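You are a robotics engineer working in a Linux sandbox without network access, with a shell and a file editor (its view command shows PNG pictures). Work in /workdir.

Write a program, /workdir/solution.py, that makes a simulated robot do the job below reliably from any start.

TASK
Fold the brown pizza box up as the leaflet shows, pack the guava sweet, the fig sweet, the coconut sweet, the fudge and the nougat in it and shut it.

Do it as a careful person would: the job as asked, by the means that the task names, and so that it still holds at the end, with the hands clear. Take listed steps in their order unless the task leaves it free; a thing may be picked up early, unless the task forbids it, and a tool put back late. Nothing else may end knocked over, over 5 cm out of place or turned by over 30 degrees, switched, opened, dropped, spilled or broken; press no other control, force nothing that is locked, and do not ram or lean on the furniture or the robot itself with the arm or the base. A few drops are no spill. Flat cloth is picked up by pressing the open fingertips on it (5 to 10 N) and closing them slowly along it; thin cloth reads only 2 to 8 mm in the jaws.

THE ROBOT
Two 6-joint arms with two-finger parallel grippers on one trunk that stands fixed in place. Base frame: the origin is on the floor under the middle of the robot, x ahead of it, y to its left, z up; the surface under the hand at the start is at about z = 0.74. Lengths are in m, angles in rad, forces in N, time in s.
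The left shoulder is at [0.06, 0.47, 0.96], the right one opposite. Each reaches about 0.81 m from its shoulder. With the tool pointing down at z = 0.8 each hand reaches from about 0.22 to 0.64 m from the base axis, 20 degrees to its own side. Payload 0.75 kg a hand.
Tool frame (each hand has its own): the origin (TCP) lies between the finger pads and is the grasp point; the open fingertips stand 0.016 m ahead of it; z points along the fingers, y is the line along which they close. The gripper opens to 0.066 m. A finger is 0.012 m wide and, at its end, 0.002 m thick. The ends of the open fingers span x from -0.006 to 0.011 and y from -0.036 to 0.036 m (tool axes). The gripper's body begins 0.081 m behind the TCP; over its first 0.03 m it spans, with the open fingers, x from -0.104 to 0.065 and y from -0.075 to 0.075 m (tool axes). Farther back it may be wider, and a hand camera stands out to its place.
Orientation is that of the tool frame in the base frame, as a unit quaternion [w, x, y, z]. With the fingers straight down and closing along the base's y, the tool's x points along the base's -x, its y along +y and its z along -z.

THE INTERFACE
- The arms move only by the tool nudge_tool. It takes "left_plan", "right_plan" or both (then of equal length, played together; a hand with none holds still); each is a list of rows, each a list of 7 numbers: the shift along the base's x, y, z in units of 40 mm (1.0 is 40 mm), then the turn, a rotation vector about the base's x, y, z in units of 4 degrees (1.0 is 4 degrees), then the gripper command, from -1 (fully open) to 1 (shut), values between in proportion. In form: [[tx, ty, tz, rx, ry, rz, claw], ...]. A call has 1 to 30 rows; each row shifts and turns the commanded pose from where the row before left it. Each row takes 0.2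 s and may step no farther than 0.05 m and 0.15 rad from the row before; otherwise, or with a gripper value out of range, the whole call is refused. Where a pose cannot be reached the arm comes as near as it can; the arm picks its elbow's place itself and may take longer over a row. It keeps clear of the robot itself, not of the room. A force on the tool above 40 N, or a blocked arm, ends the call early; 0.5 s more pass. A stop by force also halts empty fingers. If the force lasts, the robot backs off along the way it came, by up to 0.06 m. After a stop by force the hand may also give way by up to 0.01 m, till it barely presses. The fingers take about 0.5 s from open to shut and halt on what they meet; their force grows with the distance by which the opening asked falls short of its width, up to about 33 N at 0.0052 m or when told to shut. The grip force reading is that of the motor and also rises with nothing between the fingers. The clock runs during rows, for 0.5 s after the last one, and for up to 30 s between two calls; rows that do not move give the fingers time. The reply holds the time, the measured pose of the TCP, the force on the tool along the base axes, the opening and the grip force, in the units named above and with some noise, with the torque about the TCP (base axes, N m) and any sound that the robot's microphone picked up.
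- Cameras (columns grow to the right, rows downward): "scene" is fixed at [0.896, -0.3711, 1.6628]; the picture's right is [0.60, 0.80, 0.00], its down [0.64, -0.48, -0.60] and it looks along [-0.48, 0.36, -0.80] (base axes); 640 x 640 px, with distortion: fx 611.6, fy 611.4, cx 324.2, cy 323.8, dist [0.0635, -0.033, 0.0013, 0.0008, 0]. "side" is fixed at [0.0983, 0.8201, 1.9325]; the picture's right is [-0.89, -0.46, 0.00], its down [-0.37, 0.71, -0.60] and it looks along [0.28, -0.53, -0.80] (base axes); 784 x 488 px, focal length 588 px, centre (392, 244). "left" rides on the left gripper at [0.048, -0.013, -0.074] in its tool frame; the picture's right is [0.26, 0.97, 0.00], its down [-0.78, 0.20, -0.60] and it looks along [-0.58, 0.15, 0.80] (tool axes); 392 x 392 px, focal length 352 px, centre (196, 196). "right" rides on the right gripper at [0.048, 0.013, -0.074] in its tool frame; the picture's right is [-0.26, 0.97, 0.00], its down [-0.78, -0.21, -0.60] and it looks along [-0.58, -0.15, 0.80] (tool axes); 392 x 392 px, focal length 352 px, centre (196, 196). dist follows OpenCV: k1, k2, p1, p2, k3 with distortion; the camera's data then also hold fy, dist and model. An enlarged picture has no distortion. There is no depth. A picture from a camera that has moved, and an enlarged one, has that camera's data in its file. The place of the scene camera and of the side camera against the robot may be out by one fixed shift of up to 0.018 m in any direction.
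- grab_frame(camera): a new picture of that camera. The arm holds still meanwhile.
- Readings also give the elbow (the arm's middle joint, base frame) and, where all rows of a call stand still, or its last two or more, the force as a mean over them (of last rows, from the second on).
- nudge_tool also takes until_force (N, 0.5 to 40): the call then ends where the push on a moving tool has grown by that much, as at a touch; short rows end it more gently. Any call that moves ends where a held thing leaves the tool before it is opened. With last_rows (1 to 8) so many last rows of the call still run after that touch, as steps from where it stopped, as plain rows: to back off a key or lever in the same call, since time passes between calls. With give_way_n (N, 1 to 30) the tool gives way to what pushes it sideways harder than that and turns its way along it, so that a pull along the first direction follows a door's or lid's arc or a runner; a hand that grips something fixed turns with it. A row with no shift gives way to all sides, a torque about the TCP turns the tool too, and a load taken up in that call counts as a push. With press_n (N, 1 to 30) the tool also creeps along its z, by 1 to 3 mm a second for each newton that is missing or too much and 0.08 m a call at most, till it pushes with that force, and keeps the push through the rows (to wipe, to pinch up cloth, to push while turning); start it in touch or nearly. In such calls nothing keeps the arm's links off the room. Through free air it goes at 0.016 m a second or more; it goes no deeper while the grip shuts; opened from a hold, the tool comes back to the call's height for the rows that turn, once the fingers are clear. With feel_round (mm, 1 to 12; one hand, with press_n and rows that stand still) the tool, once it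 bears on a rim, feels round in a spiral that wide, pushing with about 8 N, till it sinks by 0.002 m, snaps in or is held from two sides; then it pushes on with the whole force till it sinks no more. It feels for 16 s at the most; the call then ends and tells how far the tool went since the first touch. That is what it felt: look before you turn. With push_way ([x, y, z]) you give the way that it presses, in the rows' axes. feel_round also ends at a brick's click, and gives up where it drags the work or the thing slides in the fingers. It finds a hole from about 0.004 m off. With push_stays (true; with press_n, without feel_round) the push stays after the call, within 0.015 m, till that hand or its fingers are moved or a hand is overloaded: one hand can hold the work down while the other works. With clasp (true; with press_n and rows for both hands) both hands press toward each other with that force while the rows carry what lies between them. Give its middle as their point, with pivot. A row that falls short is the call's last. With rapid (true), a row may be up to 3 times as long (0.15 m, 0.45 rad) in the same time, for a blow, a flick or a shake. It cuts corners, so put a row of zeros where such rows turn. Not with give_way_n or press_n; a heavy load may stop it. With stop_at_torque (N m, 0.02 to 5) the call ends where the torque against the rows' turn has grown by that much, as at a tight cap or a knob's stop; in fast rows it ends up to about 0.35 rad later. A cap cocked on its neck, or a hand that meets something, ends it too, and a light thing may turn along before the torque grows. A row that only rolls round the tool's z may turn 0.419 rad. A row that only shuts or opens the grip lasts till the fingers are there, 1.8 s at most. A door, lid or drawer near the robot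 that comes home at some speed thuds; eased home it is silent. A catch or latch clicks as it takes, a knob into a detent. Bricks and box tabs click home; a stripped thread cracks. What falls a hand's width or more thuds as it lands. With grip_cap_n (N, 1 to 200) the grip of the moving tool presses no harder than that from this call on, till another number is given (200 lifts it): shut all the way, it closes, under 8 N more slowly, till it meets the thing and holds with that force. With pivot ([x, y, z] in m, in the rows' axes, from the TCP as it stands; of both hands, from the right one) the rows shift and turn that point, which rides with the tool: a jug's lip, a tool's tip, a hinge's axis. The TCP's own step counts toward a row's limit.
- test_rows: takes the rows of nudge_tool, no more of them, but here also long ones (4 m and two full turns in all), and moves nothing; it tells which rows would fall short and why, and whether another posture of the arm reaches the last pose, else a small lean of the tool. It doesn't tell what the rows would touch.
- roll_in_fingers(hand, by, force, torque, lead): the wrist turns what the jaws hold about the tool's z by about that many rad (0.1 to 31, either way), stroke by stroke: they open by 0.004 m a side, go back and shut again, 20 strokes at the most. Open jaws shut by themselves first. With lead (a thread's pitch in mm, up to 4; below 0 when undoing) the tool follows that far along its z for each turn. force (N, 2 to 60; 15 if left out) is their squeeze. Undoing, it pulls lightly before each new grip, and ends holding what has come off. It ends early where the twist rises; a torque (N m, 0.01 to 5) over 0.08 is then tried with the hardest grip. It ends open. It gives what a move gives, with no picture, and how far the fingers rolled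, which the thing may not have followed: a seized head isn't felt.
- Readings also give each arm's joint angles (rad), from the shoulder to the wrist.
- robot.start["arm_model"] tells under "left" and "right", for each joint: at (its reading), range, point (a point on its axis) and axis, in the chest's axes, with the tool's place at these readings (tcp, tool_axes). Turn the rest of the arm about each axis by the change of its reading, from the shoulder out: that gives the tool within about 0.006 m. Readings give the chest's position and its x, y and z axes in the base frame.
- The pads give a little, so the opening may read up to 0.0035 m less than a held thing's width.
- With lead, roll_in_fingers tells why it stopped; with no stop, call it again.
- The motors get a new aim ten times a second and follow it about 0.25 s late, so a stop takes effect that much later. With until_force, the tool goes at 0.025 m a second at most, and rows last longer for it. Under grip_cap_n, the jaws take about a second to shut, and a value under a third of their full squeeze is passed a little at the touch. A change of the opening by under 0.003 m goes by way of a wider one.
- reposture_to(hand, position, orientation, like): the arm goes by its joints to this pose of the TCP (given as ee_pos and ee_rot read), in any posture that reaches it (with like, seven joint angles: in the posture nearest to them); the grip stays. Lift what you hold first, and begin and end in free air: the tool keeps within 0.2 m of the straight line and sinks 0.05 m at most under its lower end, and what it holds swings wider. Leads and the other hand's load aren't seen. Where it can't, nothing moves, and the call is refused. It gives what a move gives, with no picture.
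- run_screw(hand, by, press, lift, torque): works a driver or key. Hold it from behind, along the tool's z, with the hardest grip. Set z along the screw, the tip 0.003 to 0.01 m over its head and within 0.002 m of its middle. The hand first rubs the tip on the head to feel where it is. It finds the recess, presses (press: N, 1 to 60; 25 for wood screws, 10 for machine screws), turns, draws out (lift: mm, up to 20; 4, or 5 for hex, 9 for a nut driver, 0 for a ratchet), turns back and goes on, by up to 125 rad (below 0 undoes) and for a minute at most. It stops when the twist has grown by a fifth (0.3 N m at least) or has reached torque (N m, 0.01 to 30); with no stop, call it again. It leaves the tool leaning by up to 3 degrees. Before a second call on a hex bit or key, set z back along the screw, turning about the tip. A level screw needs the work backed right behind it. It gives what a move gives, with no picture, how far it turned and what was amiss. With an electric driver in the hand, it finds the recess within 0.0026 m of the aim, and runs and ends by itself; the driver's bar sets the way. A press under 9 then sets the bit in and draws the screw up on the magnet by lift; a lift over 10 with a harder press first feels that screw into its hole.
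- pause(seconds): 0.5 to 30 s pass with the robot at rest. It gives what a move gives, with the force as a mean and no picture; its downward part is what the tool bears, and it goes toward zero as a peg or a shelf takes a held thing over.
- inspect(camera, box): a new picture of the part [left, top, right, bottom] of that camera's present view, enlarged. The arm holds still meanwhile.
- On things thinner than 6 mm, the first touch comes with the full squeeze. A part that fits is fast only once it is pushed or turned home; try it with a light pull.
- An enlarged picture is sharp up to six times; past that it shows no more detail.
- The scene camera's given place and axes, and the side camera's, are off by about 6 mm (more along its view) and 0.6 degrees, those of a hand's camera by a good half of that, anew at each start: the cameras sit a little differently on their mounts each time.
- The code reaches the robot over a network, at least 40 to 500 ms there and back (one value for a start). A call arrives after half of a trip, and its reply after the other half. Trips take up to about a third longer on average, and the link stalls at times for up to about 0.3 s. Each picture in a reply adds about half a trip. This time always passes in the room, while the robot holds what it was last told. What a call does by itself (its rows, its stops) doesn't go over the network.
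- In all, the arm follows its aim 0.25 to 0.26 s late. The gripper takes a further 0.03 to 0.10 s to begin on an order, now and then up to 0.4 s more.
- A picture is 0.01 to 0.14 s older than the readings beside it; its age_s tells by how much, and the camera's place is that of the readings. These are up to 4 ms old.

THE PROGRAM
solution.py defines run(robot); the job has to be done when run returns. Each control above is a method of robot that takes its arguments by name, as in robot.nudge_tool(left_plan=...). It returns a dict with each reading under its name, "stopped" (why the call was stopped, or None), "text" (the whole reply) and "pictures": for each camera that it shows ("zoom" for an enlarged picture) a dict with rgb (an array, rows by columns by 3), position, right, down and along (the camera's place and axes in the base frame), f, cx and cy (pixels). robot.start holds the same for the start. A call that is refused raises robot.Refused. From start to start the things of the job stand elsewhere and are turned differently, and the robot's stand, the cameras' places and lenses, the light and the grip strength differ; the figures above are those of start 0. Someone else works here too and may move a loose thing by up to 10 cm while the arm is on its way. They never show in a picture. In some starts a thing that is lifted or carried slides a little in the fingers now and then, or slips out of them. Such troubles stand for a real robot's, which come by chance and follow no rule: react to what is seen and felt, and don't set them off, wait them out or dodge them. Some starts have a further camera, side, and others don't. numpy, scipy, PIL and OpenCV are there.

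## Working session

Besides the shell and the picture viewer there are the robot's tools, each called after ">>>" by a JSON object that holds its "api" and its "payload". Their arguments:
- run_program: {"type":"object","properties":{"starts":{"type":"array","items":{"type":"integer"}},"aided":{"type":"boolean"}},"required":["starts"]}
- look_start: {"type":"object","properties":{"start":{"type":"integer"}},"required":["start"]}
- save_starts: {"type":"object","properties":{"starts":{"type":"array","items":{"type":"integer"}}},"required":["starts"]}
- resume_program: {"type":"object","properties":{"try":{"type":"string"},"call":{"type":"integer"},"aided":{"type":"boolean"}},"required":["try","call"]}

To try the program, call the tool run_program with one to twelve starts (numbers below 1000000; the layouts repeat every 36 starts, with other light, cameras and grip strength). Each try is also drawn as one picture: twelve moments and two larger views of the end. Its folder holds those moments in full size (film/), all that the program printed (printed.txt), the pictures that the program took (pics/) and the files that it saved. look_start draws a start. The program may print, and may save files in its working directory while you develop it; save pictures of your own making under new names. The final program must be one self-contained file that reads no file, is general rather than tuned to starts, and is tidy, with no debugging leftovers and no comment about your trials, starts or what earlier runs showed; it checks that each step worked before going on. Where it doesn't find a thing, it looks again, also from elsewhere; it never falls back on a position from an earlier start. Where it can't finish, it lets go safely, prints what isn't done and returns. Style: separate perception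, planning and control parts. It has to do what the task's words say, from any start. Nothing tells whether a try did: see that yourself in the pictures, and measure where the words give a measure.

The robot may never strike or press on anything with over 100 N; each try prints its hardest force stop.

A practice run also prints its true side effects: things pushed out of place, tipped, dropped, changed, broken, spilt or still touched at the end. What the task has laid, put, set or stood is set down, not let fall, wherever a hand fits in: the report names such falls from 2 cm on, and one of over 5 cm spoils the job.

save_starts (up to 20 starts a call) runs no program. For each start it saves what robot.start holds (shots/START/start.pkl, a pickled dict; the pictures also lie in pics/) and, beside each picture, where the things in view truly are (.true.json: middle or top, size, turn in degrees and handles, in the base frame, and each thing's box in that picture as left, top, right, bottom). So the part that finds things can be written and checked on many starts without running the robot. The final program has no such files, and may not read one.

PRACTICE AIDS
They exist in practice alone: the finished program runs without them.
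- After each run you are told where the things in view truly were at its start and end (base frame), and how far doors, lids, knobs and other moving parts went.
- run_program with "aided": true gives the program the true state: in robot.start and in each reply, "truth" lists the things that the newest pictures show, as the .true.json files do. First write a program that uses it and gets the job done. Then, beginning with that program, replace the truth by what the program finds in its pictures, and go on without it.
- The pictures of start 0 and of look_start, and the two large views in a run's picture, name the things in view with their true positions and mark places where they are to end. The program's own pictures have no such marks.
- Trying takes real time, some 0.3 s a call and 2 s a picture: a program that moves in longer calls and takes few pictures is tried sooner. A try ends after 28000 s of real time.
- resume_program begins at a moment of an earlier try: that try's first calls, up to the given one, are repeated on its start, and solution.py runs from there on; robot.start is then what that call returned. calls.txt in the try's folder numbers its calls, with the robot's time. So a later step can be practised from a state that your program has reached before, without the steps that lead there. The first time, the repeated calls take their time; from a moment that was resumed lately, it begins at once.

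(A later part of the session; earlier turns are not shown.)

```bash
cd /workdir; cat src/c_vision.py
```

```text
# ---------------------------------------------------------------- perception

TABLE = 0.74
TABLE_TINT = np.array([-0.16, -0.23, 4.8])
OPEN = 0.066
FINGER = np.array([(7.9, 0.6, 16.2), (-1.7, 0.6, 16.2), (-16.3, 0.6, -53), (23.8, 25.9, -53), (7.9, 1.5, 16.2)]) * MM


def solid(mask):
    """A mask without its specks and thin lines."""
    return cv2.morphologyEx(mask.astype(np.uint8), cv2.MORPH_OPEN, np.ones((7, 7))) > 0


class Picture:
    """A picture without distortion, the colours that matter in it, and the camera's place."""

    def __init__(self, data):
        rgb, self.f = np.ascontiguousarray(data['rgb']), float(data['f'])
        self.centre = np.array([data['cx'], data['cy']]) - 0.5
        if 'dist' in data:
            lens, plain = (np.array([[self.f, 0, self.centre[0]], [0, fy, self.centre[1]], [0, 0, 1]])
                           for fy in (data.get('fy', self.f), self.f))
            rgb = cv2.undistort(rgb, lens, np.array(data['dist'], float), None, plain)
        self.size = np.array(rgb.shape[1::-1])
        self.position = np.array(data['position'], float)
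        self.axes = Rotation.from_matrix(np.stack([data['right'], data['down'], data['along']], 1)).as_matrix()
        self.rgb = cv2.GaussianBlur(rgb.astype(np.float32), (0, 0), 0.8) + 4
        smooth = cv2.GaussianBlur(self.rgb, (0, 0), 1.2)
        redness, blueness = np.log(smooth[..., 0] / smooth[..., 1]), np.log(smooth[..., 2] / smooth[..., 1])
        self.table = (redness < -0.04) & (blueness < -0.09)
        tint = np.dstack([redness, blueness, np.log(smooth.mean(2))])
        self.tint = tint - (np.median(tint[self.table], 0) if self.table.mean() > 0.02 else TABLE_TINT)
        floor = solid((self.tint @ [1, 0.8, 0] > 0.395) & (self.tint[..., 0] < 0.6) & (np.abs(self.tint[..., 1] - 0.05) < 0.1))
        self.bare = self.table | floor
        self.card = ((redness > np.where(smooth[..., 0] < 85, 0.11, 0.03)) & (redness < 0.5) & (blueness < -0.09)
                     & (blueness > -0.6) & ~floor)
        self.card_light = np.log(np.maximum(self.rgb @ [2, -1, 0], 20)) - 0.7 * cv2.GaussianBlur(floor * 1.0, (0, 0), 1)
        self.hidden = cv2.dilate(solid(~self.bare & ~self.card).astype(np.uint8), np.ones((7, 7))) > 0
        self.fingers = np.zeros(self.hidden.shape, bool)

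    def pixels(self, points):
        seen = (points - self.position) @ self.axes
        return self.centre + self.f * seen[..., :2] / np.maximum(seen[..., 2:], 1e-3)

    def inside(self, uv, margin=2):
        return ((uv >= margin) & (uv <= self.size - 1 - margin)).all(-1)

    def at(self, image, uv):
        uv = np.clip(uv, -1, 2000).astype(np.float32).reshape(-1, uv.shape[-2], 2)
        return cv2.remap(image.astype(np.float32), uv[..., 0], uv[..., 1], cv2.INTER_LINEAR,
                         borderMode=cv2.BORDER_REPLICATE)

    def outline(self, corners):
        return cv2.convexHull(np.clip(self.pixels(corners), -3000, 3000).astype(np.float32))[:, 0]

    def covered(self, bodies, margin):
        """The pixels in which these convex bodies show, with a margin."""
        mask = np.zeros(self.hidden.shape, np.uint8)
        for corners in bodies:
            cv2.fillConvexPoly(mask, np.round(self.outline(corners)).astype(np.int32), 1)
        return cv2.dilate(mask, np.ones((2 * margin + 1,) * 2)) > 0


def normals_in(picture, points, along, outward):
    """The pixels of points on edges, and the edges' outward normals in the picture."""
    uv = picture.pixels(points)
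    tangent = picture.pixels(points + along * MM) - uv
    normal = tangent[:, ::-1] * [1, -1] / (np.linalg.norm(tangent, axis=1)[:, None] + 1e-9)
    return uv, normal * np.sign(((picture.pixels(points + outward * MM) - uv) * normal).sum(1))[:, None]


def falls_across(picture, image, uv, normal, reach):
    """By how much the image falls along each normal, pixel by pixel from -reach to reach."""
    steps = np.arange(-reach - 1.0, reach + 2)
    profile = picture.at(image, uv[:, None] + normal[:, None] * steps[:, None])
    return profile[:, :-2] - profile[:, 2:]


def strongest(falls):
    """Offset and strength of the best edge in each row, near ones preferred."""
    reach = falls.shape[1] // 2
    offsets, rows = np.arange(-reach, reach + 1), np.arange(len(falls))
    best = np.clip((falls * (1 - 0.5 * (offsets / reach) ** 2)).argmax(1), 1, 2 * reach - 1)
    before, peak, after = falls[rows, best - 1], falls[rows, best], falls[rows, best + 1]
    fine = np.clip(0.5 * (before - after) / np.minimum(before - 2 * peak + after, -1e-6), -0.5, 0.5)
    return offsets[best] + fine, np.where((peak >= before) & (peak >= after), peak, 0)


class Edges:
    """The cut edges and the outer folds of a box that a picture should show, and where it does show them."""

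    def __init__(self, picture, box, reach, panels=None):
        self.picture = picture
        R, t = box.frames()
        cut, faces = SHEET.neighbour == SHEET.owner, R[:, :, 2]
        keep = cut | ((faces[SHEET.owner] * faces[SHEET.neighbour]).sum(1) < 0.8)
        if panels is not None:
            keep &= np.isin(SHEET.owner, [NAMES.index(name) for name in panels])
        owner, points, cut = SHEET.owner[keep], SHEET.points[keep].copy(), cut[keep]
        face, outward = faces[owner], np.einsum('nij,nj->ni', R[owner], SHEET.outward[keep])
        to_eye = picture.position - box.place(owner, points)
        distance = np.linalg.norm(to_eye, axis=1)
        facing = (face * to_eye).sum(1) / distance
        points[:, 2] = np.sign(facing) * CARD / 2
        places = box.place(owner, points)
        uv, normal = normals_in(picture, places, np.cross(face, outward), outward)
        hits = box.hits(picture.position, places + outward * MM)
        hits[owner, np.arange(len(owner))] = np.inf
        nearest = hits.min(0)
        seen = (np.where(cut, nearest > 1 - 0.001 / distance, np.isinf(nearest) & (facing < 0)) & (np.abs(facing) > 0.12)
                & picture.inside(uv, 3) & (picture.at(picture.hidden, uv)[0] < 0.5))
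        either = (np.isfinite(nearest) & ((outward * to_eye).sum(1) < 0.1 * distance))[seen]
        self.owner, self.points, self.normal, uv = owner[seen], points[seen], normal[seen], uv[seen]
        self.spacing = np.minimum(picture.f * 0.004 / distance[seen] / 6, 1)
        self.offset = self.strength = np.zeros(0)
        if seen.any():
            falls = falls_across(picture, picture.card_light, uv, self.normal, reach)
            self.offset, self.strength = strongest(np.where(either[:, None], 1.5 * np.abs(falls), falls))
        self.uv = uv + self.normal * self.offset[:, None]
        self.found = self.strength > 0.08
        if seen.any():
            self.found &= (picture.at(picture.hidden, self.uv)[0] < 0.5) & picture.inside(self.uv)
            self.found &= picture.at(picture.card, self.uv - 3 * self.normal)[0] > 0.4

    def misses(self, box):
        """How far, in pixels, the box's edges lie from those found."""
        misses = ((self.picture.pixels(box.place(self.owner, self.points)) - self.uv) * self.normal).sum(1)
        return misses[self.found]


class Fingers:
    """The outlines of a hand's own fingers in its picture; they tell how the camera sits on the hand."""

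    def __init__(self, view, reach):
        lines = []
        for s in (-1, 1):
            y = s * (view.opening / MM / 2 + 0.6)
            for a, b, out, part in (((7.9, y, 16.2), (-1.7, y, 16.2), (0, 0, 1), np.linspace(0.2, 0.8, 5)),
                                    ((-1.7, y, 16.2), (-9.1, y, -18.8), (-1, 0, 0), np.linspace(0.05, 1, 8)),
                                    ((7.9, y + s * 0.9, 16.2), (12.5, y + s * 8.1, -3.8), (1, 0, 0.3), np.linspace(0.1, 1, 7))):
                a, b = np.array(a) * MM, np.array(b) * MM
                lines += [[a + (b - a) * u, unit(b - a), out] for u in part]
        self.view = view
        self.points, along, outward = np.array(lines).transpose(1, 0, 2)
        p, R = view.tool
        uv, self.normal = normals_in(view, p + self.points @ R.T, along @ R.T, outward @ R.T)
        light, colour = view.rgb.max(2), view.rgb.max(2) - view.rgb.min(2)
        dark = -np.clip(np.maximum(light - 54, 0) / 50 + np.maximum(colour / 20 - 0.25, 0), 0, 1.2)
        offset, strength = strongest(falls_across(view, dark, uv, self.normal, reach))
        self.uv, self.found = uv + self.normal * offset[:, None], (strength > 0.25) & view.inside(uv)

    def misses(self):
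        p, R = self.view.tool
        return ((self.view.pixels(p + self.points @ R.T) - self.uv) * self.normal).sum(1)[self.found]


class Calibration:
    """How an arm and its camera truly sit: joint zeros, give under the arm's weight, the camera's mount."""

    SPREAD = np.r_[[0.02, 0.03, 0.03, 0.04, 0.05, 0.05], [0.003, 0.003], [0.003] * 3, [0.004] * 3]

    def __init__(self, kinematics):
        self.kinematics, self.values = kinematics, np.zeros(14)

    def joint_errors(self, q):
        errors = self.values[:6].copy()
        errors[1:3] += self.values[6:8] * self.kinematics.weight_torques(q)[1:3]
        return errors


class HandView(Picture):
    """A picture of a hand's camera, placed by the arm's calibration."""

    def __init__(self, data, calibration, q, opening):
        super().__init__(data)
        self.calibration, self.q, self.opening = calibration, q.copy(), opening
        p, R = calibration.kinematics.pose(q)
        self.mount = (self.position - p) @ R, R.T @ self.axes
        self.place()
        p, R = self.tool
        self.fingers = self.covered([p + (FINGER + [0, opening / 2, 0]) * [1, s, 1] @ R.T for s in (-1, 1)], 4)
        self.hidden |= self.fingers

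    def place(self):
        values = self.calibration.values
        self.tool = p, R = self.calibration.kinematics.pose(self.q + self.calibration.joint_errors(self.q))
        self.position, self.axes = p + R @ (self.mount[0] + values[8:11]), R @ turn(values[11:]) @ self.mount[1]


def robust_fit(misses, x, prior, spread, scale, rounds=3):
    """Gauss-Newton with outliers weighed down and a Gaussian prior."""
    x = np.array(x, float)
    for _ in range(rounds):
        r = misses(x)
        J = np.stack([(misses(x + 1e-5 * e) - r) / 1e-5 for e in np.eye(len(x))], 1)
        weights = 1 / (1 + (r / scale) ** 2) ** 2 / (3 * scale) ** 2
        normal = J.T @ (J * weights[:, None]) + np.diag(1 / spread ** 2)
        x -= np.linalg.solve(normal, J.T @ (weights * r) + (x - prior) / spread ** 2)
    return x


def calibrate(views, box, reaches):
    """Fits the arms' calibrations and the flat blank's place to hand pictures of it."""
    arms = list({id(view.calibration): view.calibration for view in views}.values())
    names = ['x', 'y', 'z', 'yaw']

    def apply(x):
        for i, arm in enumerate(arms):
            if (arm.values != x[4 + 14 * i:18 + 14 * i]).any():
                arm.values = x[4 + 14 * i:18 + 14 * i].copy()
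                for view in views:
                    if view.calibration is arm:
                        view.place()
        return box.changed(dict(zip(names, x)))

    def misses(x):
        blank = apply(x)
        return np.concatenate([e.misses(blank) for e in edges] + [f.misses() for f in fingers])

    x = np.r_[[box[n] for n in names], np.concatenate([arm.values for arm in arms])]
    prior = np.r_[x[:2], TABLE, x[3], np.zeros(14 * len(arms))]
    spread = np.r_[0.03, 0.03, 0.001, 0.1, np.tile(Calibration.SPREAD, len(arms))]
    for reach in reaches:
        edges = [Edges(view, apply(x), reach) for view in views]
        fingers = [Fingers(view, min(reach, 25)) for view in views]
        x = robust_fit(misses, x, prior, spread, reach / 2.5, 2)
    return apply(x)


def agreement(views, box, panels=None, reach=3):
    """How many of the box's edge points the pictures bear out, and how many they should show."""
    edges = [Edges(view, box, reach, panels) for view in views]
    return (sum(e.spacing[e.found & (np.abs(e.offset) < reach - 0.6)].sum() for e in edges),
            sum(e.spacing.sum() for e in edges))


def with_children(*names):
    return [panel for name in names for panel in [name] + with_children(*(n for n in NAMES if PANELS[n][0] == name))]


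def support(views, box, panels=None):
    """How well the pictures bear out these panels' edges; those that should show and do not count against it."""
    edges = [Edges(view, box, 4, panels) for view in views]
    lines = sum((e.spacing * (np.minimum(e.strength / 0.25, 1) * e.found * (1 - (e.offset / 5) ** 2) - 0.25)).sum() for e in edges)
    return lines + sum((view.covered(box.sheets(), 0) & ~view.hidden).ravel() @ (view.card * 1.0 - view.bare).ravel() for view in views) / 100


def track(views, box, spreads, reaches, panels=None):
    """Fits the named values of the box to the pictures."""
    names = list(spreads)
    x = prior = np.array([box[n] for n in names])
    for reach in reaches:
        edges = [Edges(view, box.changed(dict(zip(names, x))), reach, panels) for view in views]
        x = robust_fit(lambda x: np.concatenate([e.misses(box.changed(dict(zip(names, x)))) for e in edges]),
                       x, prior, np.array(list(spreads.values())), reach / 2.5, 2)
    return box.changed(dict(zip(names, x)))


class Plan:
    """The table seen from above, as a grid."""

    CORNER, CELL, SHAPE = np.array([0.0, -0.8]), 0.004, (230, 400)

    def __init__(self):
        cells = np.stack(np.meshgrid(*map(np.arange, self.SHAPE), indexing='ij'), -1)
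        self.xy = self.CORNER + cells * self.CELL
        self.within_reach = (self.xy[..., 0] > 0.17) & (np.hypot(self.xy[..., 0] - 0.06, np.abs(self.xy[..., 1]) - 0.4) < 0.8)

    def of(self, picture, image, z=TABLE):
        """An image of a picture laid on the table, and which cells the picture shows."""
        points = np.concatenate([self.xy, np.full((*self.SHAPE, 1), z)], -1)
        uv = picture.pixels(points)
        seen = picture.inside(uv) & ((points - picture.position) @ picture.axes[:, 2] > 0.05)
        return picture.at(image, uv) * seen, seen


PLAN = Plan()


def find_box(pictures, box, turns):
    """The rough place of a box that is folded like this one and turned from it by one of these angles."""
    evidence = [PLAN.of(picture, (picture.card & ~picture.hidden) * 1.0 - picture.bare)[0] for picture in pictures]
    middle, reach = box.point(0, 85, 0), np.arange(-45, 46) * 2 * PLAN.CELL
    around = middle + np.stack(np.meshgrid(reach, reach, [0], indexing='ij'), -1).reshape(-1, 3)
    margin, best = cv2.getStructuringElement(cv2.MORPH_ELLIPSE, (21, 21)), (-np.inf, None)
    for yaw in box['yaw'] + turns:
        corner = middle - turn(UP * yaw) @ [0, 0.085, 0]
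        turned, scores = box.changed(dict(x=corner[0], y=corner[1], yaw=yaw)), 0
        for picture, image in zip(pictures, evidence):
            inside = np.isfinite(turned.hits(picture.position, around).min(0)).reshape(91, 91).astype(np.float32)
            inside = cv2.resize(inside, (181, 181))
            scores += cv2.filter2D(image, -1, 2 * inside - cv2.dilate(inside, margin), borderType=cv2.BORDER_CONSTANT)
        cell = np.unravel_index(scores.argmax(), PLAN.SHAPE)
        if scores[cell] > best[0]:
            x, y = corner[:2] + PLAN.xy[cell] - middle[:2]
            best = scores[cell], turned.changed(dict(x=x, y=y))
    return best[1]


def share(views, box, panels=None):
    found, expected = agreement(views, box, panels)
    return found / (expected + 10)


def locate(views, box, panels, wide):
    """The box where the pictures show these panels; a wide search also finds it if it has been pushed away."""
    def fitted(start):
        return track(views, start, dict(x=0.01, y=0.01, yaw=0.06), (30, 20, 12, 7, 4, 3), panels)

    best = fitted(box)
    if wide:
        starts = [box.changed({name: box[name] + s * step}) for name, step in (('x', 0.012), ('y', 0.012), ('yaw', 0.07)) for s in (-1, 1)]
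        starts.append(find_box(views, box, np.arange(-45, 46, 3) * DEG))
        best = max([best] + [fitted(start) for start in starts], key=lambda each: agreement(views, each, panels)[0])
    return best


def measure(views, box, choices, wide=False):
    """The box as the pictures show it. Each of the choices lists the ways in which some creases may now stand."""
    loose = with_children(*(name for ways in choices for name in ways[0]))
    box = locate(views, box, [name for name in NAMES if name not in loose], wide)
    for index, ways in enumerate(choices):
        own = with_children(*ways[0])
        later = with_children(*(name for each in choices[index + 1:] for name in each[0]))
        states = sorted([box] + [box.changed(way) for way in ways], key=lambda state: -support(views, state, own))
        panels = [name for name in NAMES if name in own or name not in later]
        spreads = dict(x=0.003, y=0.003, yaw=0.02, **dict.fromkeys(ways[0], 2 * DEG))
        box = max((track(views, state, spreads, (8, 4), panels) for state in states[:1 if index else 8]),
                  key=lambda state: support(views, state, panels))
    free = {name: 2 * DEG for ways in choices for name in ways[0]}
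    return track(views, box, dict(x=0.003, y=0.003, yaw=0.02, **free), (6, 4, 3))


def angles_of(name, low, high, step=3):
    return [{name: degrees * DEG} for degrees in np.arange(low, high + 1, step)]


# size in mm; the ranges of redness, blueness and brightness against the table's
SWEETS = {'guava sweet': ((58, 38, 26), (0.58, 9), (-0.1, 0.3), (-9, 9)),
          'fig sweet': ((50, 40, 28), (0.22, 9), (0.33, 9), (-9, 9)),
          'coconut sweet': ((54, 36, 22), (-9, 0.05), (0.25, 9), (-9, 9)),
          'fudge': ((56, 36, 24), (0.15, 9), (-9, -0.35), (-9, 9)),
          'nougat': ((60, 32, 24), (0.13, 0.38), (-0.18, 0.12), (-9, -0.15))}
CUBE = np.array([(x, y, z) for x in (-0.5, 0.5) for y in (-0.5, 0.5) for z in (0, 1)])


class Sweet:
    """A sweet as it lies: the middle of its foot, its turn, and its length, width and height."""

    def __init__(self, name, foot, yaw, size):
        self.name, self.foot, self.yaw, self.size = name, np.array(foot, float), yaw, np.array(size, float)
        self.axes = turn(UP * yaw)

    def moved(self, foot, yaw):
        return Sweet(self.name, foot, yaw, self.size)

    def corners(self):
        return self.foot + CUBE * self.size @ self.axes.T

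    def distances(self, points):
        """How far these points lie outside it; inside they count below zero."""
        beyond = np.abs((points - self.foot - UP * self.size[2] / 2) @ self.axes) - self.size / 2
        return np.linalg.norm(np.maximum(beyond, 0), axis=-1) + np.minimum(beyond.max(-1), 0)


def lettered(picture):
    """The pixels where light letters stand close together on a dark ground."""
    light, size = picture.tint[..., 2].astype(np.float32), int(picture.f * 0.0035 / (picture.position[2] - TABLE)) * 2 + 3
    disc = cv2.getStructuringElement(cv2.MORPH_ELLIPSE, (size, size))
    dark = cv2.morphologyEx(light, cv2.MORPH_OPEN, disc)
    letters = (light - dark > 0.3) & (dark < -0.35) & (np.abs(picture.tint[..., 0] - 0.25) < 0.12) & (np.abs(picture.tint[..., 1] + 0.04) < 0.14)
    return cv2.morphologyEx(cv2.morphologyEx(letters.astype(np.uint8), cv2.MORPH_CLOSE, disc, iterations=2), cv2.MORPH_OPEN, disc) > 0


class SweetImage:
    """Which pixels of a picture speak for one of the sweets, and which against it."""

    def __init__(self, picture, name, box):
        def coloured(name):
            low, high = np.array(SWEETS[name][1:]).T
            return ((picture.tint > low) & (picture.tint < high)).all(2)

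        self.picture, on_box = picture, picture.covered(box.sheets(), 3)
        self.own = (np.where(on_box, lettered(picture), coloured(name)) if name == 'nougat' else coloured(name)) & ~picture.fingers
        own = cv2.morphologyEx(self.own.astype(np.uint8), cv2.MORPH_CLOSE, np.ones((7, 7))) > 0
        others = np.any([coloured(other) for other in SWEETS if other not in (name, 'nougat')], 0)
        ground = (np.abs(picture.tint[..., :2]) < 0.1).all(2) | (on_box & picture.card)
        weights = np.select([picture.fingers, own, ground, others], [0, 1, -1, -0.2], 0.4)
        self.sums = [np.cumsum(image, 1, dtype=np.float32) - image / 2 for image in (weights, own * 1.0, ~picture.fingers * 1.0)]

    def within(self, sweet, count=1):
        """Sums over a sweet's outline (of the weights, of its colour, of what is in sight), and the outline's area."""
        corners = self.picture.outline(sweet.corners())
        sides = np.roll(corners, -1, 0) - corners
        uv = corners[:, None] + sides[:, None] * np.linspace(0.025, 0.975, 20)[:, None]
        rise = sides[:, 1:] / 20 * (np.abs(uv[..., 1] - self.picture.size[1] / 2) < self.picture.size[1] / 2)
        return [(self.picture.at(image, uv) * rise).sum() for image in self.sums[:count]], cv2.contourArea(corners) + 1


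def fit_sweet(images, start):
    """The sweet where it best fills what the pictures show of it, and how well it does, from -1 to 1."""
    def at(x):
        return start.moved(start.foot + [x[0] * MM, x[1] * MM, 0], x[2] * 2 * DEG)

    def cost(x):
        return -sum(image.within(at(x))[0][0] for image in images)

    def search(x):
        return optimize.minimize(cost, x, method='Nelder-Mead', options=dict(
            initial_simplex=np.r_[[x], x + 6 * np.eye(3)], xatol=0.1, fatol=np.inf))

    turns = sorted((np.array([0, 0, half]) for half in np.arange(0, 90, 15.0)), key=cost)
    sweet = at(search(min((search(x) for x in turns[:3]), key=lambda result: result.fun).x).x)
    sums, areas = zip(*(image.within(sweet, 3) for image in images))
    filled, coloured, shown = np.sum(sums, 0)
    wider = Sweet(sweet.name, sweet.foot, sweet.yaw, sweet.size + [0.012, 0.012, 0.005])
    around, _, shown_around = np.sum([image.within(wider, 3)[0] for image in images], 0) - [filled, coloured, shown]
    if max(each[2] / area for each, area in zip(sums, areas)) < 0.6 or coloured < 0.2 * shown:
        return sweet, -1.0
    return sweet, (filled / shown - around / max(shown_around, 1)) / 2


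def find_sweet(pictures, name, box, near=None):
    """A sweet as these pictures show it, or None. With `near`, only the table within 0.16 m of that place is searched."""
    images, total, count = [SweetImage(picture, name, box) for picture in pictures], 0, 0.5
    for image in images:
        own, seen = PLAN.of(image.picture, image.own, TABLE + 0.018)
        total, count = total + own, count + seen * (PLAN.of(image.picture, image.picture.fingers, TABLE + 0.018)[0] < 0.5)
    evidence = cv2.blur(total / count, (8, 8)) - cv2.blur(total / count, (25, 25))
    evidence *= PLAN.within_reach if near is None else np.linalg.norm(PLAN.xy - near[:2], axis=2) < 0.16
    size, fits = np.array(SWEETS[name][0]) * MM, []
    for _ in range(3):
        cell = np.unravel_index(evidence.argmax(), PLAN.SHAPE)
        if evidence[cell] < 0.05:
            break
        foot = np.r_[PLAN.xy[cell], TABLE]
        foot[2] += CARD * (SHEET.panel_at(box.local(foot)[:2] * MM) == 0)
        showing = [image for image in images if image.picture.inside(image.picture.pixels(foot), -20)]
        for order, doubt in (((0, 1, 2), 0), ((0, 2, 1), 0.06), ((1, 2, 0), 0.08)):
            sweet, quality = fit_sweet(showing, Sweet(name, foot, 0, size[list(order)]))
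            fits.append((quality - doubt, sweet))
            if quality > 0.85:
                return sweet
        evidence *= np.linalg.norm(PLAN.xy - foot[:2], axis=2) > 0.05
    quality, sweet = max(fits, key=lambda fit: fit[0], default=(-1, None))
    return sweet if quality > 0.45 else None


class Ground:
    """Where the table is free, and how far each place is from the things that stand on it beyond the box."""

    def __init__(self, pictures, box, sweets):
        free = np.any([PLAN.of(picture, picture.table & ~picture.fingers)[0] > 0.9 for picture in pictures], 0)
        places = np.dstack([PLAN.xy, np.full(PLAN.SHAPE, TABLE)])
        known = (SHEET.panel_at(box.local(places)[..., :2] * MM) != 255) | np.any([s.distances(places) < 0.004 for s in sweets], 0)
        taken = cv2.morphologyEx((~free & ~known).astype(np.uint8), cv2.MORPH_OPEN, cv2.getStructuringElement(cv2.MORPH_ELLIPSE, (13, 13)))
        beyond = (taken > 0) & (PLAN.xy[..., 0] > 0.47) & (np.abs(PLAN.xy[..., 1]) < 0.5)
        self.room, self.headroom = ((ndimage.distance_transform_edt(~mask) - ndimage.distance_transform_edt(mask)) * PLAN.CELL
                                    for mask in (taken > 0, beyond))

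    @staticmethod
    def at(image, points):
        return ndimage.map_coordinates(image, np.moveaxis((points[..., :2] - PLAN.CORNER) / PLAN.CELL, -1, 0), order=1, mode='nearest')
```

```bash
cd /workdir; cat exp/dev.py exp/watch.py exp/e21.py exp/e23.py; cat lg.sh vis.py allfake.sh /tmp/sub.py
```

```text
import pickle, copy, re
SEEN=set()
FAKE=False
LOG=open('log.txt','w')
def log(*a):
    print(*a,file=LOG); LOG.flush()
np.set_printoptions(precision=1,suppress=True,linewidth=200)
def freeze(o,memo):
    if id(o) in memo: return memo[id(o)]
    if isinstance(o,Spy): return ('SPY',)
    if isinstance(o,np.ndarray) and o.size>50000: return o
    if type(o).__module__==Spy.__module__ and hasattr(o,'__dict__'):
        r=memo[id(o)]={'CLASS':type(o).__name__}; r.update({k:freeze(v,memo) for k,v in vars(o).items()}); return r
    if isinstance(o,dict): return {k:freeze(v,memo) for k,v in o.items()}
    if isinstance(o,(list,tuple)): return type(o)(freeze(v,memo) for v in o)
    return copy.deepcopy(o)
def thaw(o,memo,spy):
    if id(o) in memo: return memo[id(o)]
    if isinstance(o,tuple) and len(o)==1 and isinstance(o[0],str) and o[0]=='SPY': return spy
    if isinstance(o,dict) and 'CLASS' in o:
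        c=globals()[o['CLASS']]; r=memo[id(o)]=c.__new__(c); r.__dict__.update({k:thaw(v,memo,spy) for k,v in o.items() if k!='CLASS'}); return r
    if isinstance(o,dict): return {k:thaw(v,memo,spy) for k,v in o.items()}
    if isinstance(o,(list,tuple)): return type(o)(thaw(v,memo,spy) for v in o)
    return o
class Spy:
    """counts calls, keeps truth and pictures"""
    def __init__(s,robot):
        s.robot=robot; s.start=robot.start; s.Refused=robot.Refused; s.n=0; s.truth={}; s.fresh={}; s.states={}; s.shots=[]; s.r=robot.start; s.note(robot.start)
        s.cams={k:{a:b for a,b in v.items() if a!='rgb'} for k,v in robot.start.get('pictures',{}).items()}
    def note(s,r):
        for t in r.get('truth',[]): s.truth[t['name'].replace('brown pizza ','').replace('box ','')]=t
    def __getattr__(s,name):
        def call(**kw):
            r=getattr(s.robot,name)(**kw); s.n+=1; s.note(r)
            if 'left_ee_pos' in r: s.r=r
            for l in r['text'].split('\n'):
                if l.strip() and not l.startswith(('time:','left_','right_','chest ','left joints','right joints')) and name!='test_rows':
                    key=re.sub(r'[-\d.]+','',l)[:60]
                    if not FAKE and any(w in l for w in('sound','click','thud','hear','fell','reach')) or (key not in SEEN and not any(w in l for w in('taken','times; it','stopped in','stops so'))): log('  TEXT #%d'%s.n,l[:200])
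                    SEEN.add(key)
            if r.get('stopped'): log('  STOP #%d'%s.n,r['stopped'][11:85])
            if r.get('pictures'): s.shots.append(dict(n=s.n,reply={k:v for k,v in s.r.items() if k not in('pictures','truth','text')},pics={k:dict(v,rgb=cv2.imencode('.png',v['rgb'])[1]) for k,v in r['pictures'].items()},truth=dict(s.truth)))
            return r
        return call
    def tell(s,tag=''):
        b=s.truth.get('box',{'centre':[0,0,0]}); r=s.r
        log(tag,'#%d'%s.n,'t%.0f'%r['time'],np.array(b.get('centre'))*1000,b.get('yaw'),b.get('tilt') or '',{k:v['now'] for k,v in s.truth.items() if abs(v.get('now',0))>1.5},
            'F',*[np.array(r[h+'_ft_force']) for h in('left','right')],'gap %.1f %.1f'%(r['left_finger_gap']*1000,r['right_finger_gap']*1000))
    def zoom(s,X,half=0.13,cam='scene'):
        p=s.cams[cam]; d=np.array(X)-p['position']; z=d@p['along']
        u=p['cx']+p['f']*(d@p['right'])/z; v=p['cy']+p['f']*(d@p['down'])/z; h=p['f']*half/z
        s.inspect(camera=cam,box=[int(u-h),int(v-h),int(u+h),int(v+h)])
    def mark(s,tag,job):
        s.states[s.n]=dict(job=freeze(job,{}),truth=dict(s.truth),cams=s.cams); log('MARK',tag,s.n)
    def resume(s,run,n):
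        st=pickle.load(open('/workdir/runs/%s/state.pkl'%run,'rb'))[n]; s.n=n; s.truth=st['truth']; s.cams=st['cams']; return thaw(st['job'],{},s)
    def save(s):
        pickle.dump(s.states,open('state.pkl','wb')); pickle.dump(s.shots,open('shots.pkl','wb'))
def run(robot):
    global SPY
    SPY=Spy(robot)
    try: main(SPY)
    finally: SPY.save()


def ang(name): return SPY.truth.get(name,{'now':0})['now']
def angs(*names): return '/'.join('%.0f'%ang(n) for n in names)
def short(n): return ''.join(w[0] for w in n.split()).upper() if ' ' in n else n
OFFSET=np.zeros(2)
def box_line(j):
    T=SPY.truth.get('box'); b=j.box
    if T is None or FAKE: return 'at %.0f,%.0f,%.0f'%(b['x']*1000,b['y']*1000,b['yaw']/DEG)
    e=(np.array([b['x'],b['y']])-T['centre'][:2]-OFFSET)*1000
    return 'at %.0f,%.0f,%.0f err %.0f,%.0f,%.0f'%(b['x']*1000,b['y']*1000,b['yaw']/DEG,*e,(b['yaw']/DEG-T['yaw']+180)%360-180)
def hinges(j,names): return ' '.join('%s %.0f(%.0f)'%(short(n),j.box[n]/DEG,ang(n)) for n in names)
def wrap(cls,name,after):
    f=getattr(cls,name)
    def g(s,*a,**k):
        r=f(s,*a,**k); after(s,r,*a,**k); return r
    setattr(cls,name,g)
def stamp(): return '#%d t%.0f'%(SPY.n,SPY.r['time'])
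def keep(j,tag,n):
    for sh in [x for x in SPY.shots if set(x['pics'])&{'left','right'}][-n:]: sh.update(box=j.box.values,prior=j.box.values,tag=tag,cal={k:a.calibration.values for k,a in j.arms.items()})
_view=Hands.view
def view(s,arm):
    v=_view(s,arm); global LAST; LAST=(LAST+[v])[-2:]
    if JOB.box is not None: keep(JOB,'view',1)
    return v
LAST=[]; Hands.view=view
def after_overview(j,r,step,choices=()):
    if SPY.r['time']>LIMIT: raise Unfinished('too long')
    if isinstance(step,ShutLid): lid_line(j,'seen')
    keep(j,'overview',2); log(' ov',stamp(),box_line(j),'sh%.2f'%share(LAST,j.box),hinges(j,dict.fromkeys(n for w in choices for n in w[0])))
def after_look(j,r,arm,choices=(),higher=0):
    keep(j,'look',2 if higher else 1)
    if choices: log('  look',hinges(j,dict.fromkeys(n for w in choices for n in w[0])))
def sweet_line(s):
    T=SPY.truth.get(s.name); t='%s %.0f,%.0f,%.0f h%.0f'%(s.name[:3],*s.foot[:2]*1000,s.yaw/DEG%180,s.size[2]*1000)
    return t+(' err %.0f,%.0f,%.0f'%(*(s.foot[:2]-T['centre'][:2]-OFFSET)*1000,(s.yaw/DEG-T['yaw']+90)%180-90) if T and not FAKE else '')
def after_survey(j,r):
    global OFFSET
    log('SURVEY',stamp(),box_line(j))
    if 'box' in SPY.truth: OFFSET=np.array([j.box['x'],j.box['y']])-SPY.truth['box']['centre'][:2]
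    log('  ',' | '.join(map(sweet_line,j.sweets.values()))); SPY.mark('survey',j)
wrap(Job,'overview',after_overview); wrap(Job,'look',after_look); wrap(Job,'survey',after_survey)
wrap(Job,'perform',lambda j,r,steps: (SPY.mark(type(steps[0]).__name__[:4]+' '+steps[0].name,j)))
wrap(Job,'pack',lambda j,r,steps: SPY.mark('packed',j))
wrap(Job,'drag',lambda j,r,goal,**k: log(' drag to',box_line(j)))
wrap(Job,'sight',lambda j,g,name: log(' sight',stamp(),sweet_line(j.sweets[name]),g.hand[0],g.across,g.tilt,'flip'*g.flip))
wrap(Job,'carry',lambda j,r,name,g,p: log(' put',sweet_line(j.sweets[name]),'unseen' if j.sweets[name] is p else 'off %.0f'%(np.linalg.norm(j.sweets[name].foot-p.foot)*1000)))
wrap(Job,'search',lambda j,r,name: log(' searched',sweet_line(j.sweets[name])))
wrap(Job,'roll_front',lambda j,r,s: log(' rolled',angs(*FRONT)))
def attempt(s,work):
    try: work(); return True
    except Setback as e:
        import traceback; log(' SETBACK',stamp(),str(e)[:60],[f.name for f in traceback.extract_tb(e.__traceback__)][2:-2])
        if FAKE and not isinstance(e,Slip): SPY.bad=getattr(SPY,'__dict__').get('bad',0)+1
        s.hands.regain(0.04); return False
Job.attempt=attempt
def guarded(f):
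    def main(robot):
        try: f(robot)
        except Exception as e:
            import traceback; log('CRASH',repr(e)[:200],[(f.name,f.lineno) for f in traceback.extract_tb(e.__traceback__)][-5:])
            if FAKE: raise
    return main
def resume(robot,run,n):
    global JOB,OFFSET
    JOB=j=robot.resume(run,n); j.arms=j.hands.arms; T=robot.truth.get('box')
    if T: OFFSET=np.array([j.box['x'],j.box['y']])-T['centre'][:2]
    return j
LIMIT=1700
def lid_line(j,tag):
    if FAKE: return
    SPY.zoom(j.box.point(0,20,50),0.2); T=SPY.truth
    log('  LID',tag,stamp(),angs('back wall','lid','lid flap','left lid wing','right lid wing'),'lid@',j.box.local(np.array(T['lid']['centre'])+np.r_[OFFSET,0]).round()[1:],box_line(j),'fl%.0f'%(j.box['lid flap']/DEG))
for n in('swing_lid','tuck_flap','press_lid','lift_lid'): wrap(Job,n,lambda j,r,s,n=n: lid_line(j,n[:5]))
_play=Hands.play
def play(s,paths,*a,**k):
    _play(s,paths,*a,**k)
    import sys; f=sys._getframe(1); names=(f.f_code.co_name,f.f_back.f_code.co_name)
    if not FAKE and 'tuck_flap' in names and names[0] not in('settle',): log('   tuck',SPY.n,angs('back wall','lid','lid flap'),'y%.0f'%(JOB.box.local(np.array(SPY.truth['box']['centre'])+np.r_[OFFSET,0])[1]),*[JOB.box.local(x.pose().tip).round()[1:] for x in paths])
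Hands.play=play
def auto(robot,cands):
    cam=list(robot.start['pictures'])[0]; p=np.array(robot.start['pictures'][cam]['position'])
    for run,n in cands:
        for s in pickle.load(open('/workdir/runs/%s/shots.pkl'%run,'rb')):
            if s['n']==n and cam in s['pics'] and np.abs(np.array(s['pics'][cam]['position'])-p).max()<1e-3: log('RESUME',run,n); return run,resume(robot,run,n)
    if FAKE: return cands[0][0],resume(robot,*cands[0])
def tips(a):
    p=a.pose(); return [JOB.box.local(p.tip+p.axes[:,1]*f*p.gap/2).round(1) for f in(-1,1)]
TRACE={}
_send=Hands.send
def send(s,plans,**k):
    import traceback
    names=[f.name for f in traceback.extract_stack()]; hit=[n for n in TRACE if n in names and 'settle' not in names and 'go' not in names and 'hold' not in names]
    try: _send(s,plans,**k)
    finally:
        if hit and not FAKE:
            T=SPY.truth['box']; d=JOB.box.local(np.array(T['centre'])+np.r_[OFFSET,0])[:2].round(1)
            for a in list(plans)[-1:]: log('   ',SPY.n,angs(*TRACE[hit[0]]),'d',d,'g%.1f'%(a.opening*1000),'f%.0f'%a.grip,*tips(a),'F',(a.force@turn(UP*JOB.box['yaw'])).round())
Hands.send=send
@guarded
def main(robot):
    global JOB
    JOB=Job(robot)
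    try: JOB.run()
    except (Unfinished,Setback) as e: log('STOPPED',repr(e))
    JOB.clear_hands(); log('END',stamp(),JOB.left_to_do)
def trial(j,arm,flap,cap,push,pull,rolls,tilt=-3.3,each=False,pitch=0):
    log('TRIAL',flap.name,cap,push,pull,'each' if each else len(rolls))
    j.approach(arm, Pinch(j.box, flap, arm.name, tilt).open(7))
    p=Pinch(j.box, flap, arm.name, tilt); H=j.hands
    H.move(arm, p.open(3), p.open(-0.5, 14), wait=0)
    TRACE['trial']=(flap.name,)
    H.play({arm: [p.open(-0.5, 14, 0)]}, grip_cap_n=10, wait=0); gap=arm.opening
    path=[p.closed(r,gap,np.interp(r,[tilt,0],[14,push]),np.interp(r,[tilt,0],[0,pull])) for r in rolls]
    for part in ([[x] for x in path] if each else [path]):
        if arm.opening>gap-0.005: H.play({arm:part},wait=0,grip_cap_n=cap)
    TRACE.clear(); last, gap = arm.goal, min(OPEN, arm.opening + 0.005)
    H.play({arm: [last.but(push=last.push / 2), last.raised(0.003).but(gap=gap), last.raised(0.02).but(gap=gap)]}, wait=0)
    H.move(arm, p.open(45), grip_cap_n=FULL_GRIP); log('   ->',ang(flap.name)); return ang(flap.name)>6
@guarded
def main(robot):
    run,j=auto(robot,[('033_start36',234)])
    steps=leaflet(j.box)[9:]; arm=j.arms[steps[0].hand]
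    slow=[-2,-1,0,1.5,3,4.5,6,8,11,15,20,27]; fast=[-2,-0.5,2,6,11,16,22,27]
    for v in (dict(cap=10,push=20,pull=6,rolls=slow,each=True),dict(cap=10,push=20,pull=2,rolls=fast),dict(cap=16,push=28,pull=3,rolls=slow,each=True),dict(cap=16,push=28,pull=3,rolls=fast),dict(cap=7,push=20,pull=0,rolls=slow,each=True)):
        ok=[]
        j.attempt(lambda: ok.append(trial(j,arm,steps[0].lift,**v)))
        if any(ok): steps=steps[1:]
        if not steps: break
#!/bin/bash
d=$(ls -d /workdir/runs/${1}* | tail -1)
sed -e "s/'//g; s/left /L/g; s/right /R/g; s/front /f/g; s/back /b/g; s/  */ /g" $d/log.txt | cut -c1-${2:-200}
"""loads stored hand pictures as views"""
import os,glob,time; os.makedirs('/tmp/fake',exist_ok=True); os.chdir('/tmp/fake')
for f in('a_base','b_box','c_vision','d_plan','d_steps','e_control','f_job'): exec(open('/workdir/src/%s.py'%f).read())
import pickle
np.set_printoptions(precision=1,suppress=True,linewidth=200)
def load(run):
    k=int(run.split('start')[1]); start=pickle.load(open(f'/workdir/shots/{k%36}/start.pkl','rb')); arms={h:Arm(h,start) for h in('left','right')}; out=[]
    for s in pickle.load(open(f'/workdir/runs/{run}/shots.pkl','rb')):
        if 'box' not in s or 'cal' not in s: continue
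        h=list(s['pics'])[0]; d=dict(s['pics'][h]); d['rgb']=cv2.imdecode(d['rgb'],1); a=arms[h]; a.read(s['reply'])
        c=Calibration(a.kinematics); c.values=s['cal'][h]; v=HandView(d,c,a.q,a.opening); v.n=s['n']; v.hand=h
        if out and out[-1]['n']==s['n']-1 and out[-1]['tag']==s['tag'].strip(): out[-1]['views'].append(v); out[-1]['n']=s['n']; out[-1]['truth']=s['truth']
        else: out.append(dict(n=s['n'],tag=s['tag'].strip(),views=[v],box=Box(0,0,0,0).changed(s['box']),prior=Box(0,0,0,0).changed(s['prior']),truth=s['truth']))
    return out
def draw(v,box,reach=4):
    im=cv2.resize(np.clip(v.rgb-4,0,255).astype(np.uint8)[...,::-1],None,fx=2,fy=2); e=Edges(v,box,reach)
    for uv,n,o,f in zip(e.uv,e.normal,e.offset,e.found): cv2.circle(im,tuple(np.round((uv-n*o)*2+.5).astype(int)),2,(0,255,0) if f and abs(o)<2.4 else (0,0,255),-1)
    return im
def sheet(ims,cols,size,name='/workdir/v/a.png'):
    ims=[cv2.resize(i,(size,size),interpolation=cv2.INTER_AREA) for i in ims]; ims+=[ims[0]*0]*(-len(ims)%cols)
    cv2.imwrite(name,np.vstack([np.hstack(ims[i:i+cols]) for i in range(0,len(ims),cols)]))
#!/bin/bash
# dry-runs layouts with the leaflet where it truly is
cd /workdir; export OMP_NUM_THREADS=1 OPENBLAS_NUM_THREADS=1
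for k in "$@"; do echo $k; done | xargs -P $(nproc) -I{} sh -c 'V=1 python3 fake.py {} > /tmp/f{}.txt 2>&1'
def sub(f,a,b):
    f='/workdir/src/'+f+'.py'; s=open(f).read(); assert s.count(a)==1,(f,a,s.count(a)); open(f,'w').write(s.replace(a,b))
def span(f,a,b,new):
    f='/workdir/src/'+f+'.py'; s=open(f).read(); i=s.index(a); k=s.index(b,i) if b else len(s); open(f,'w').write(s[:i]+new+s[k:])
```

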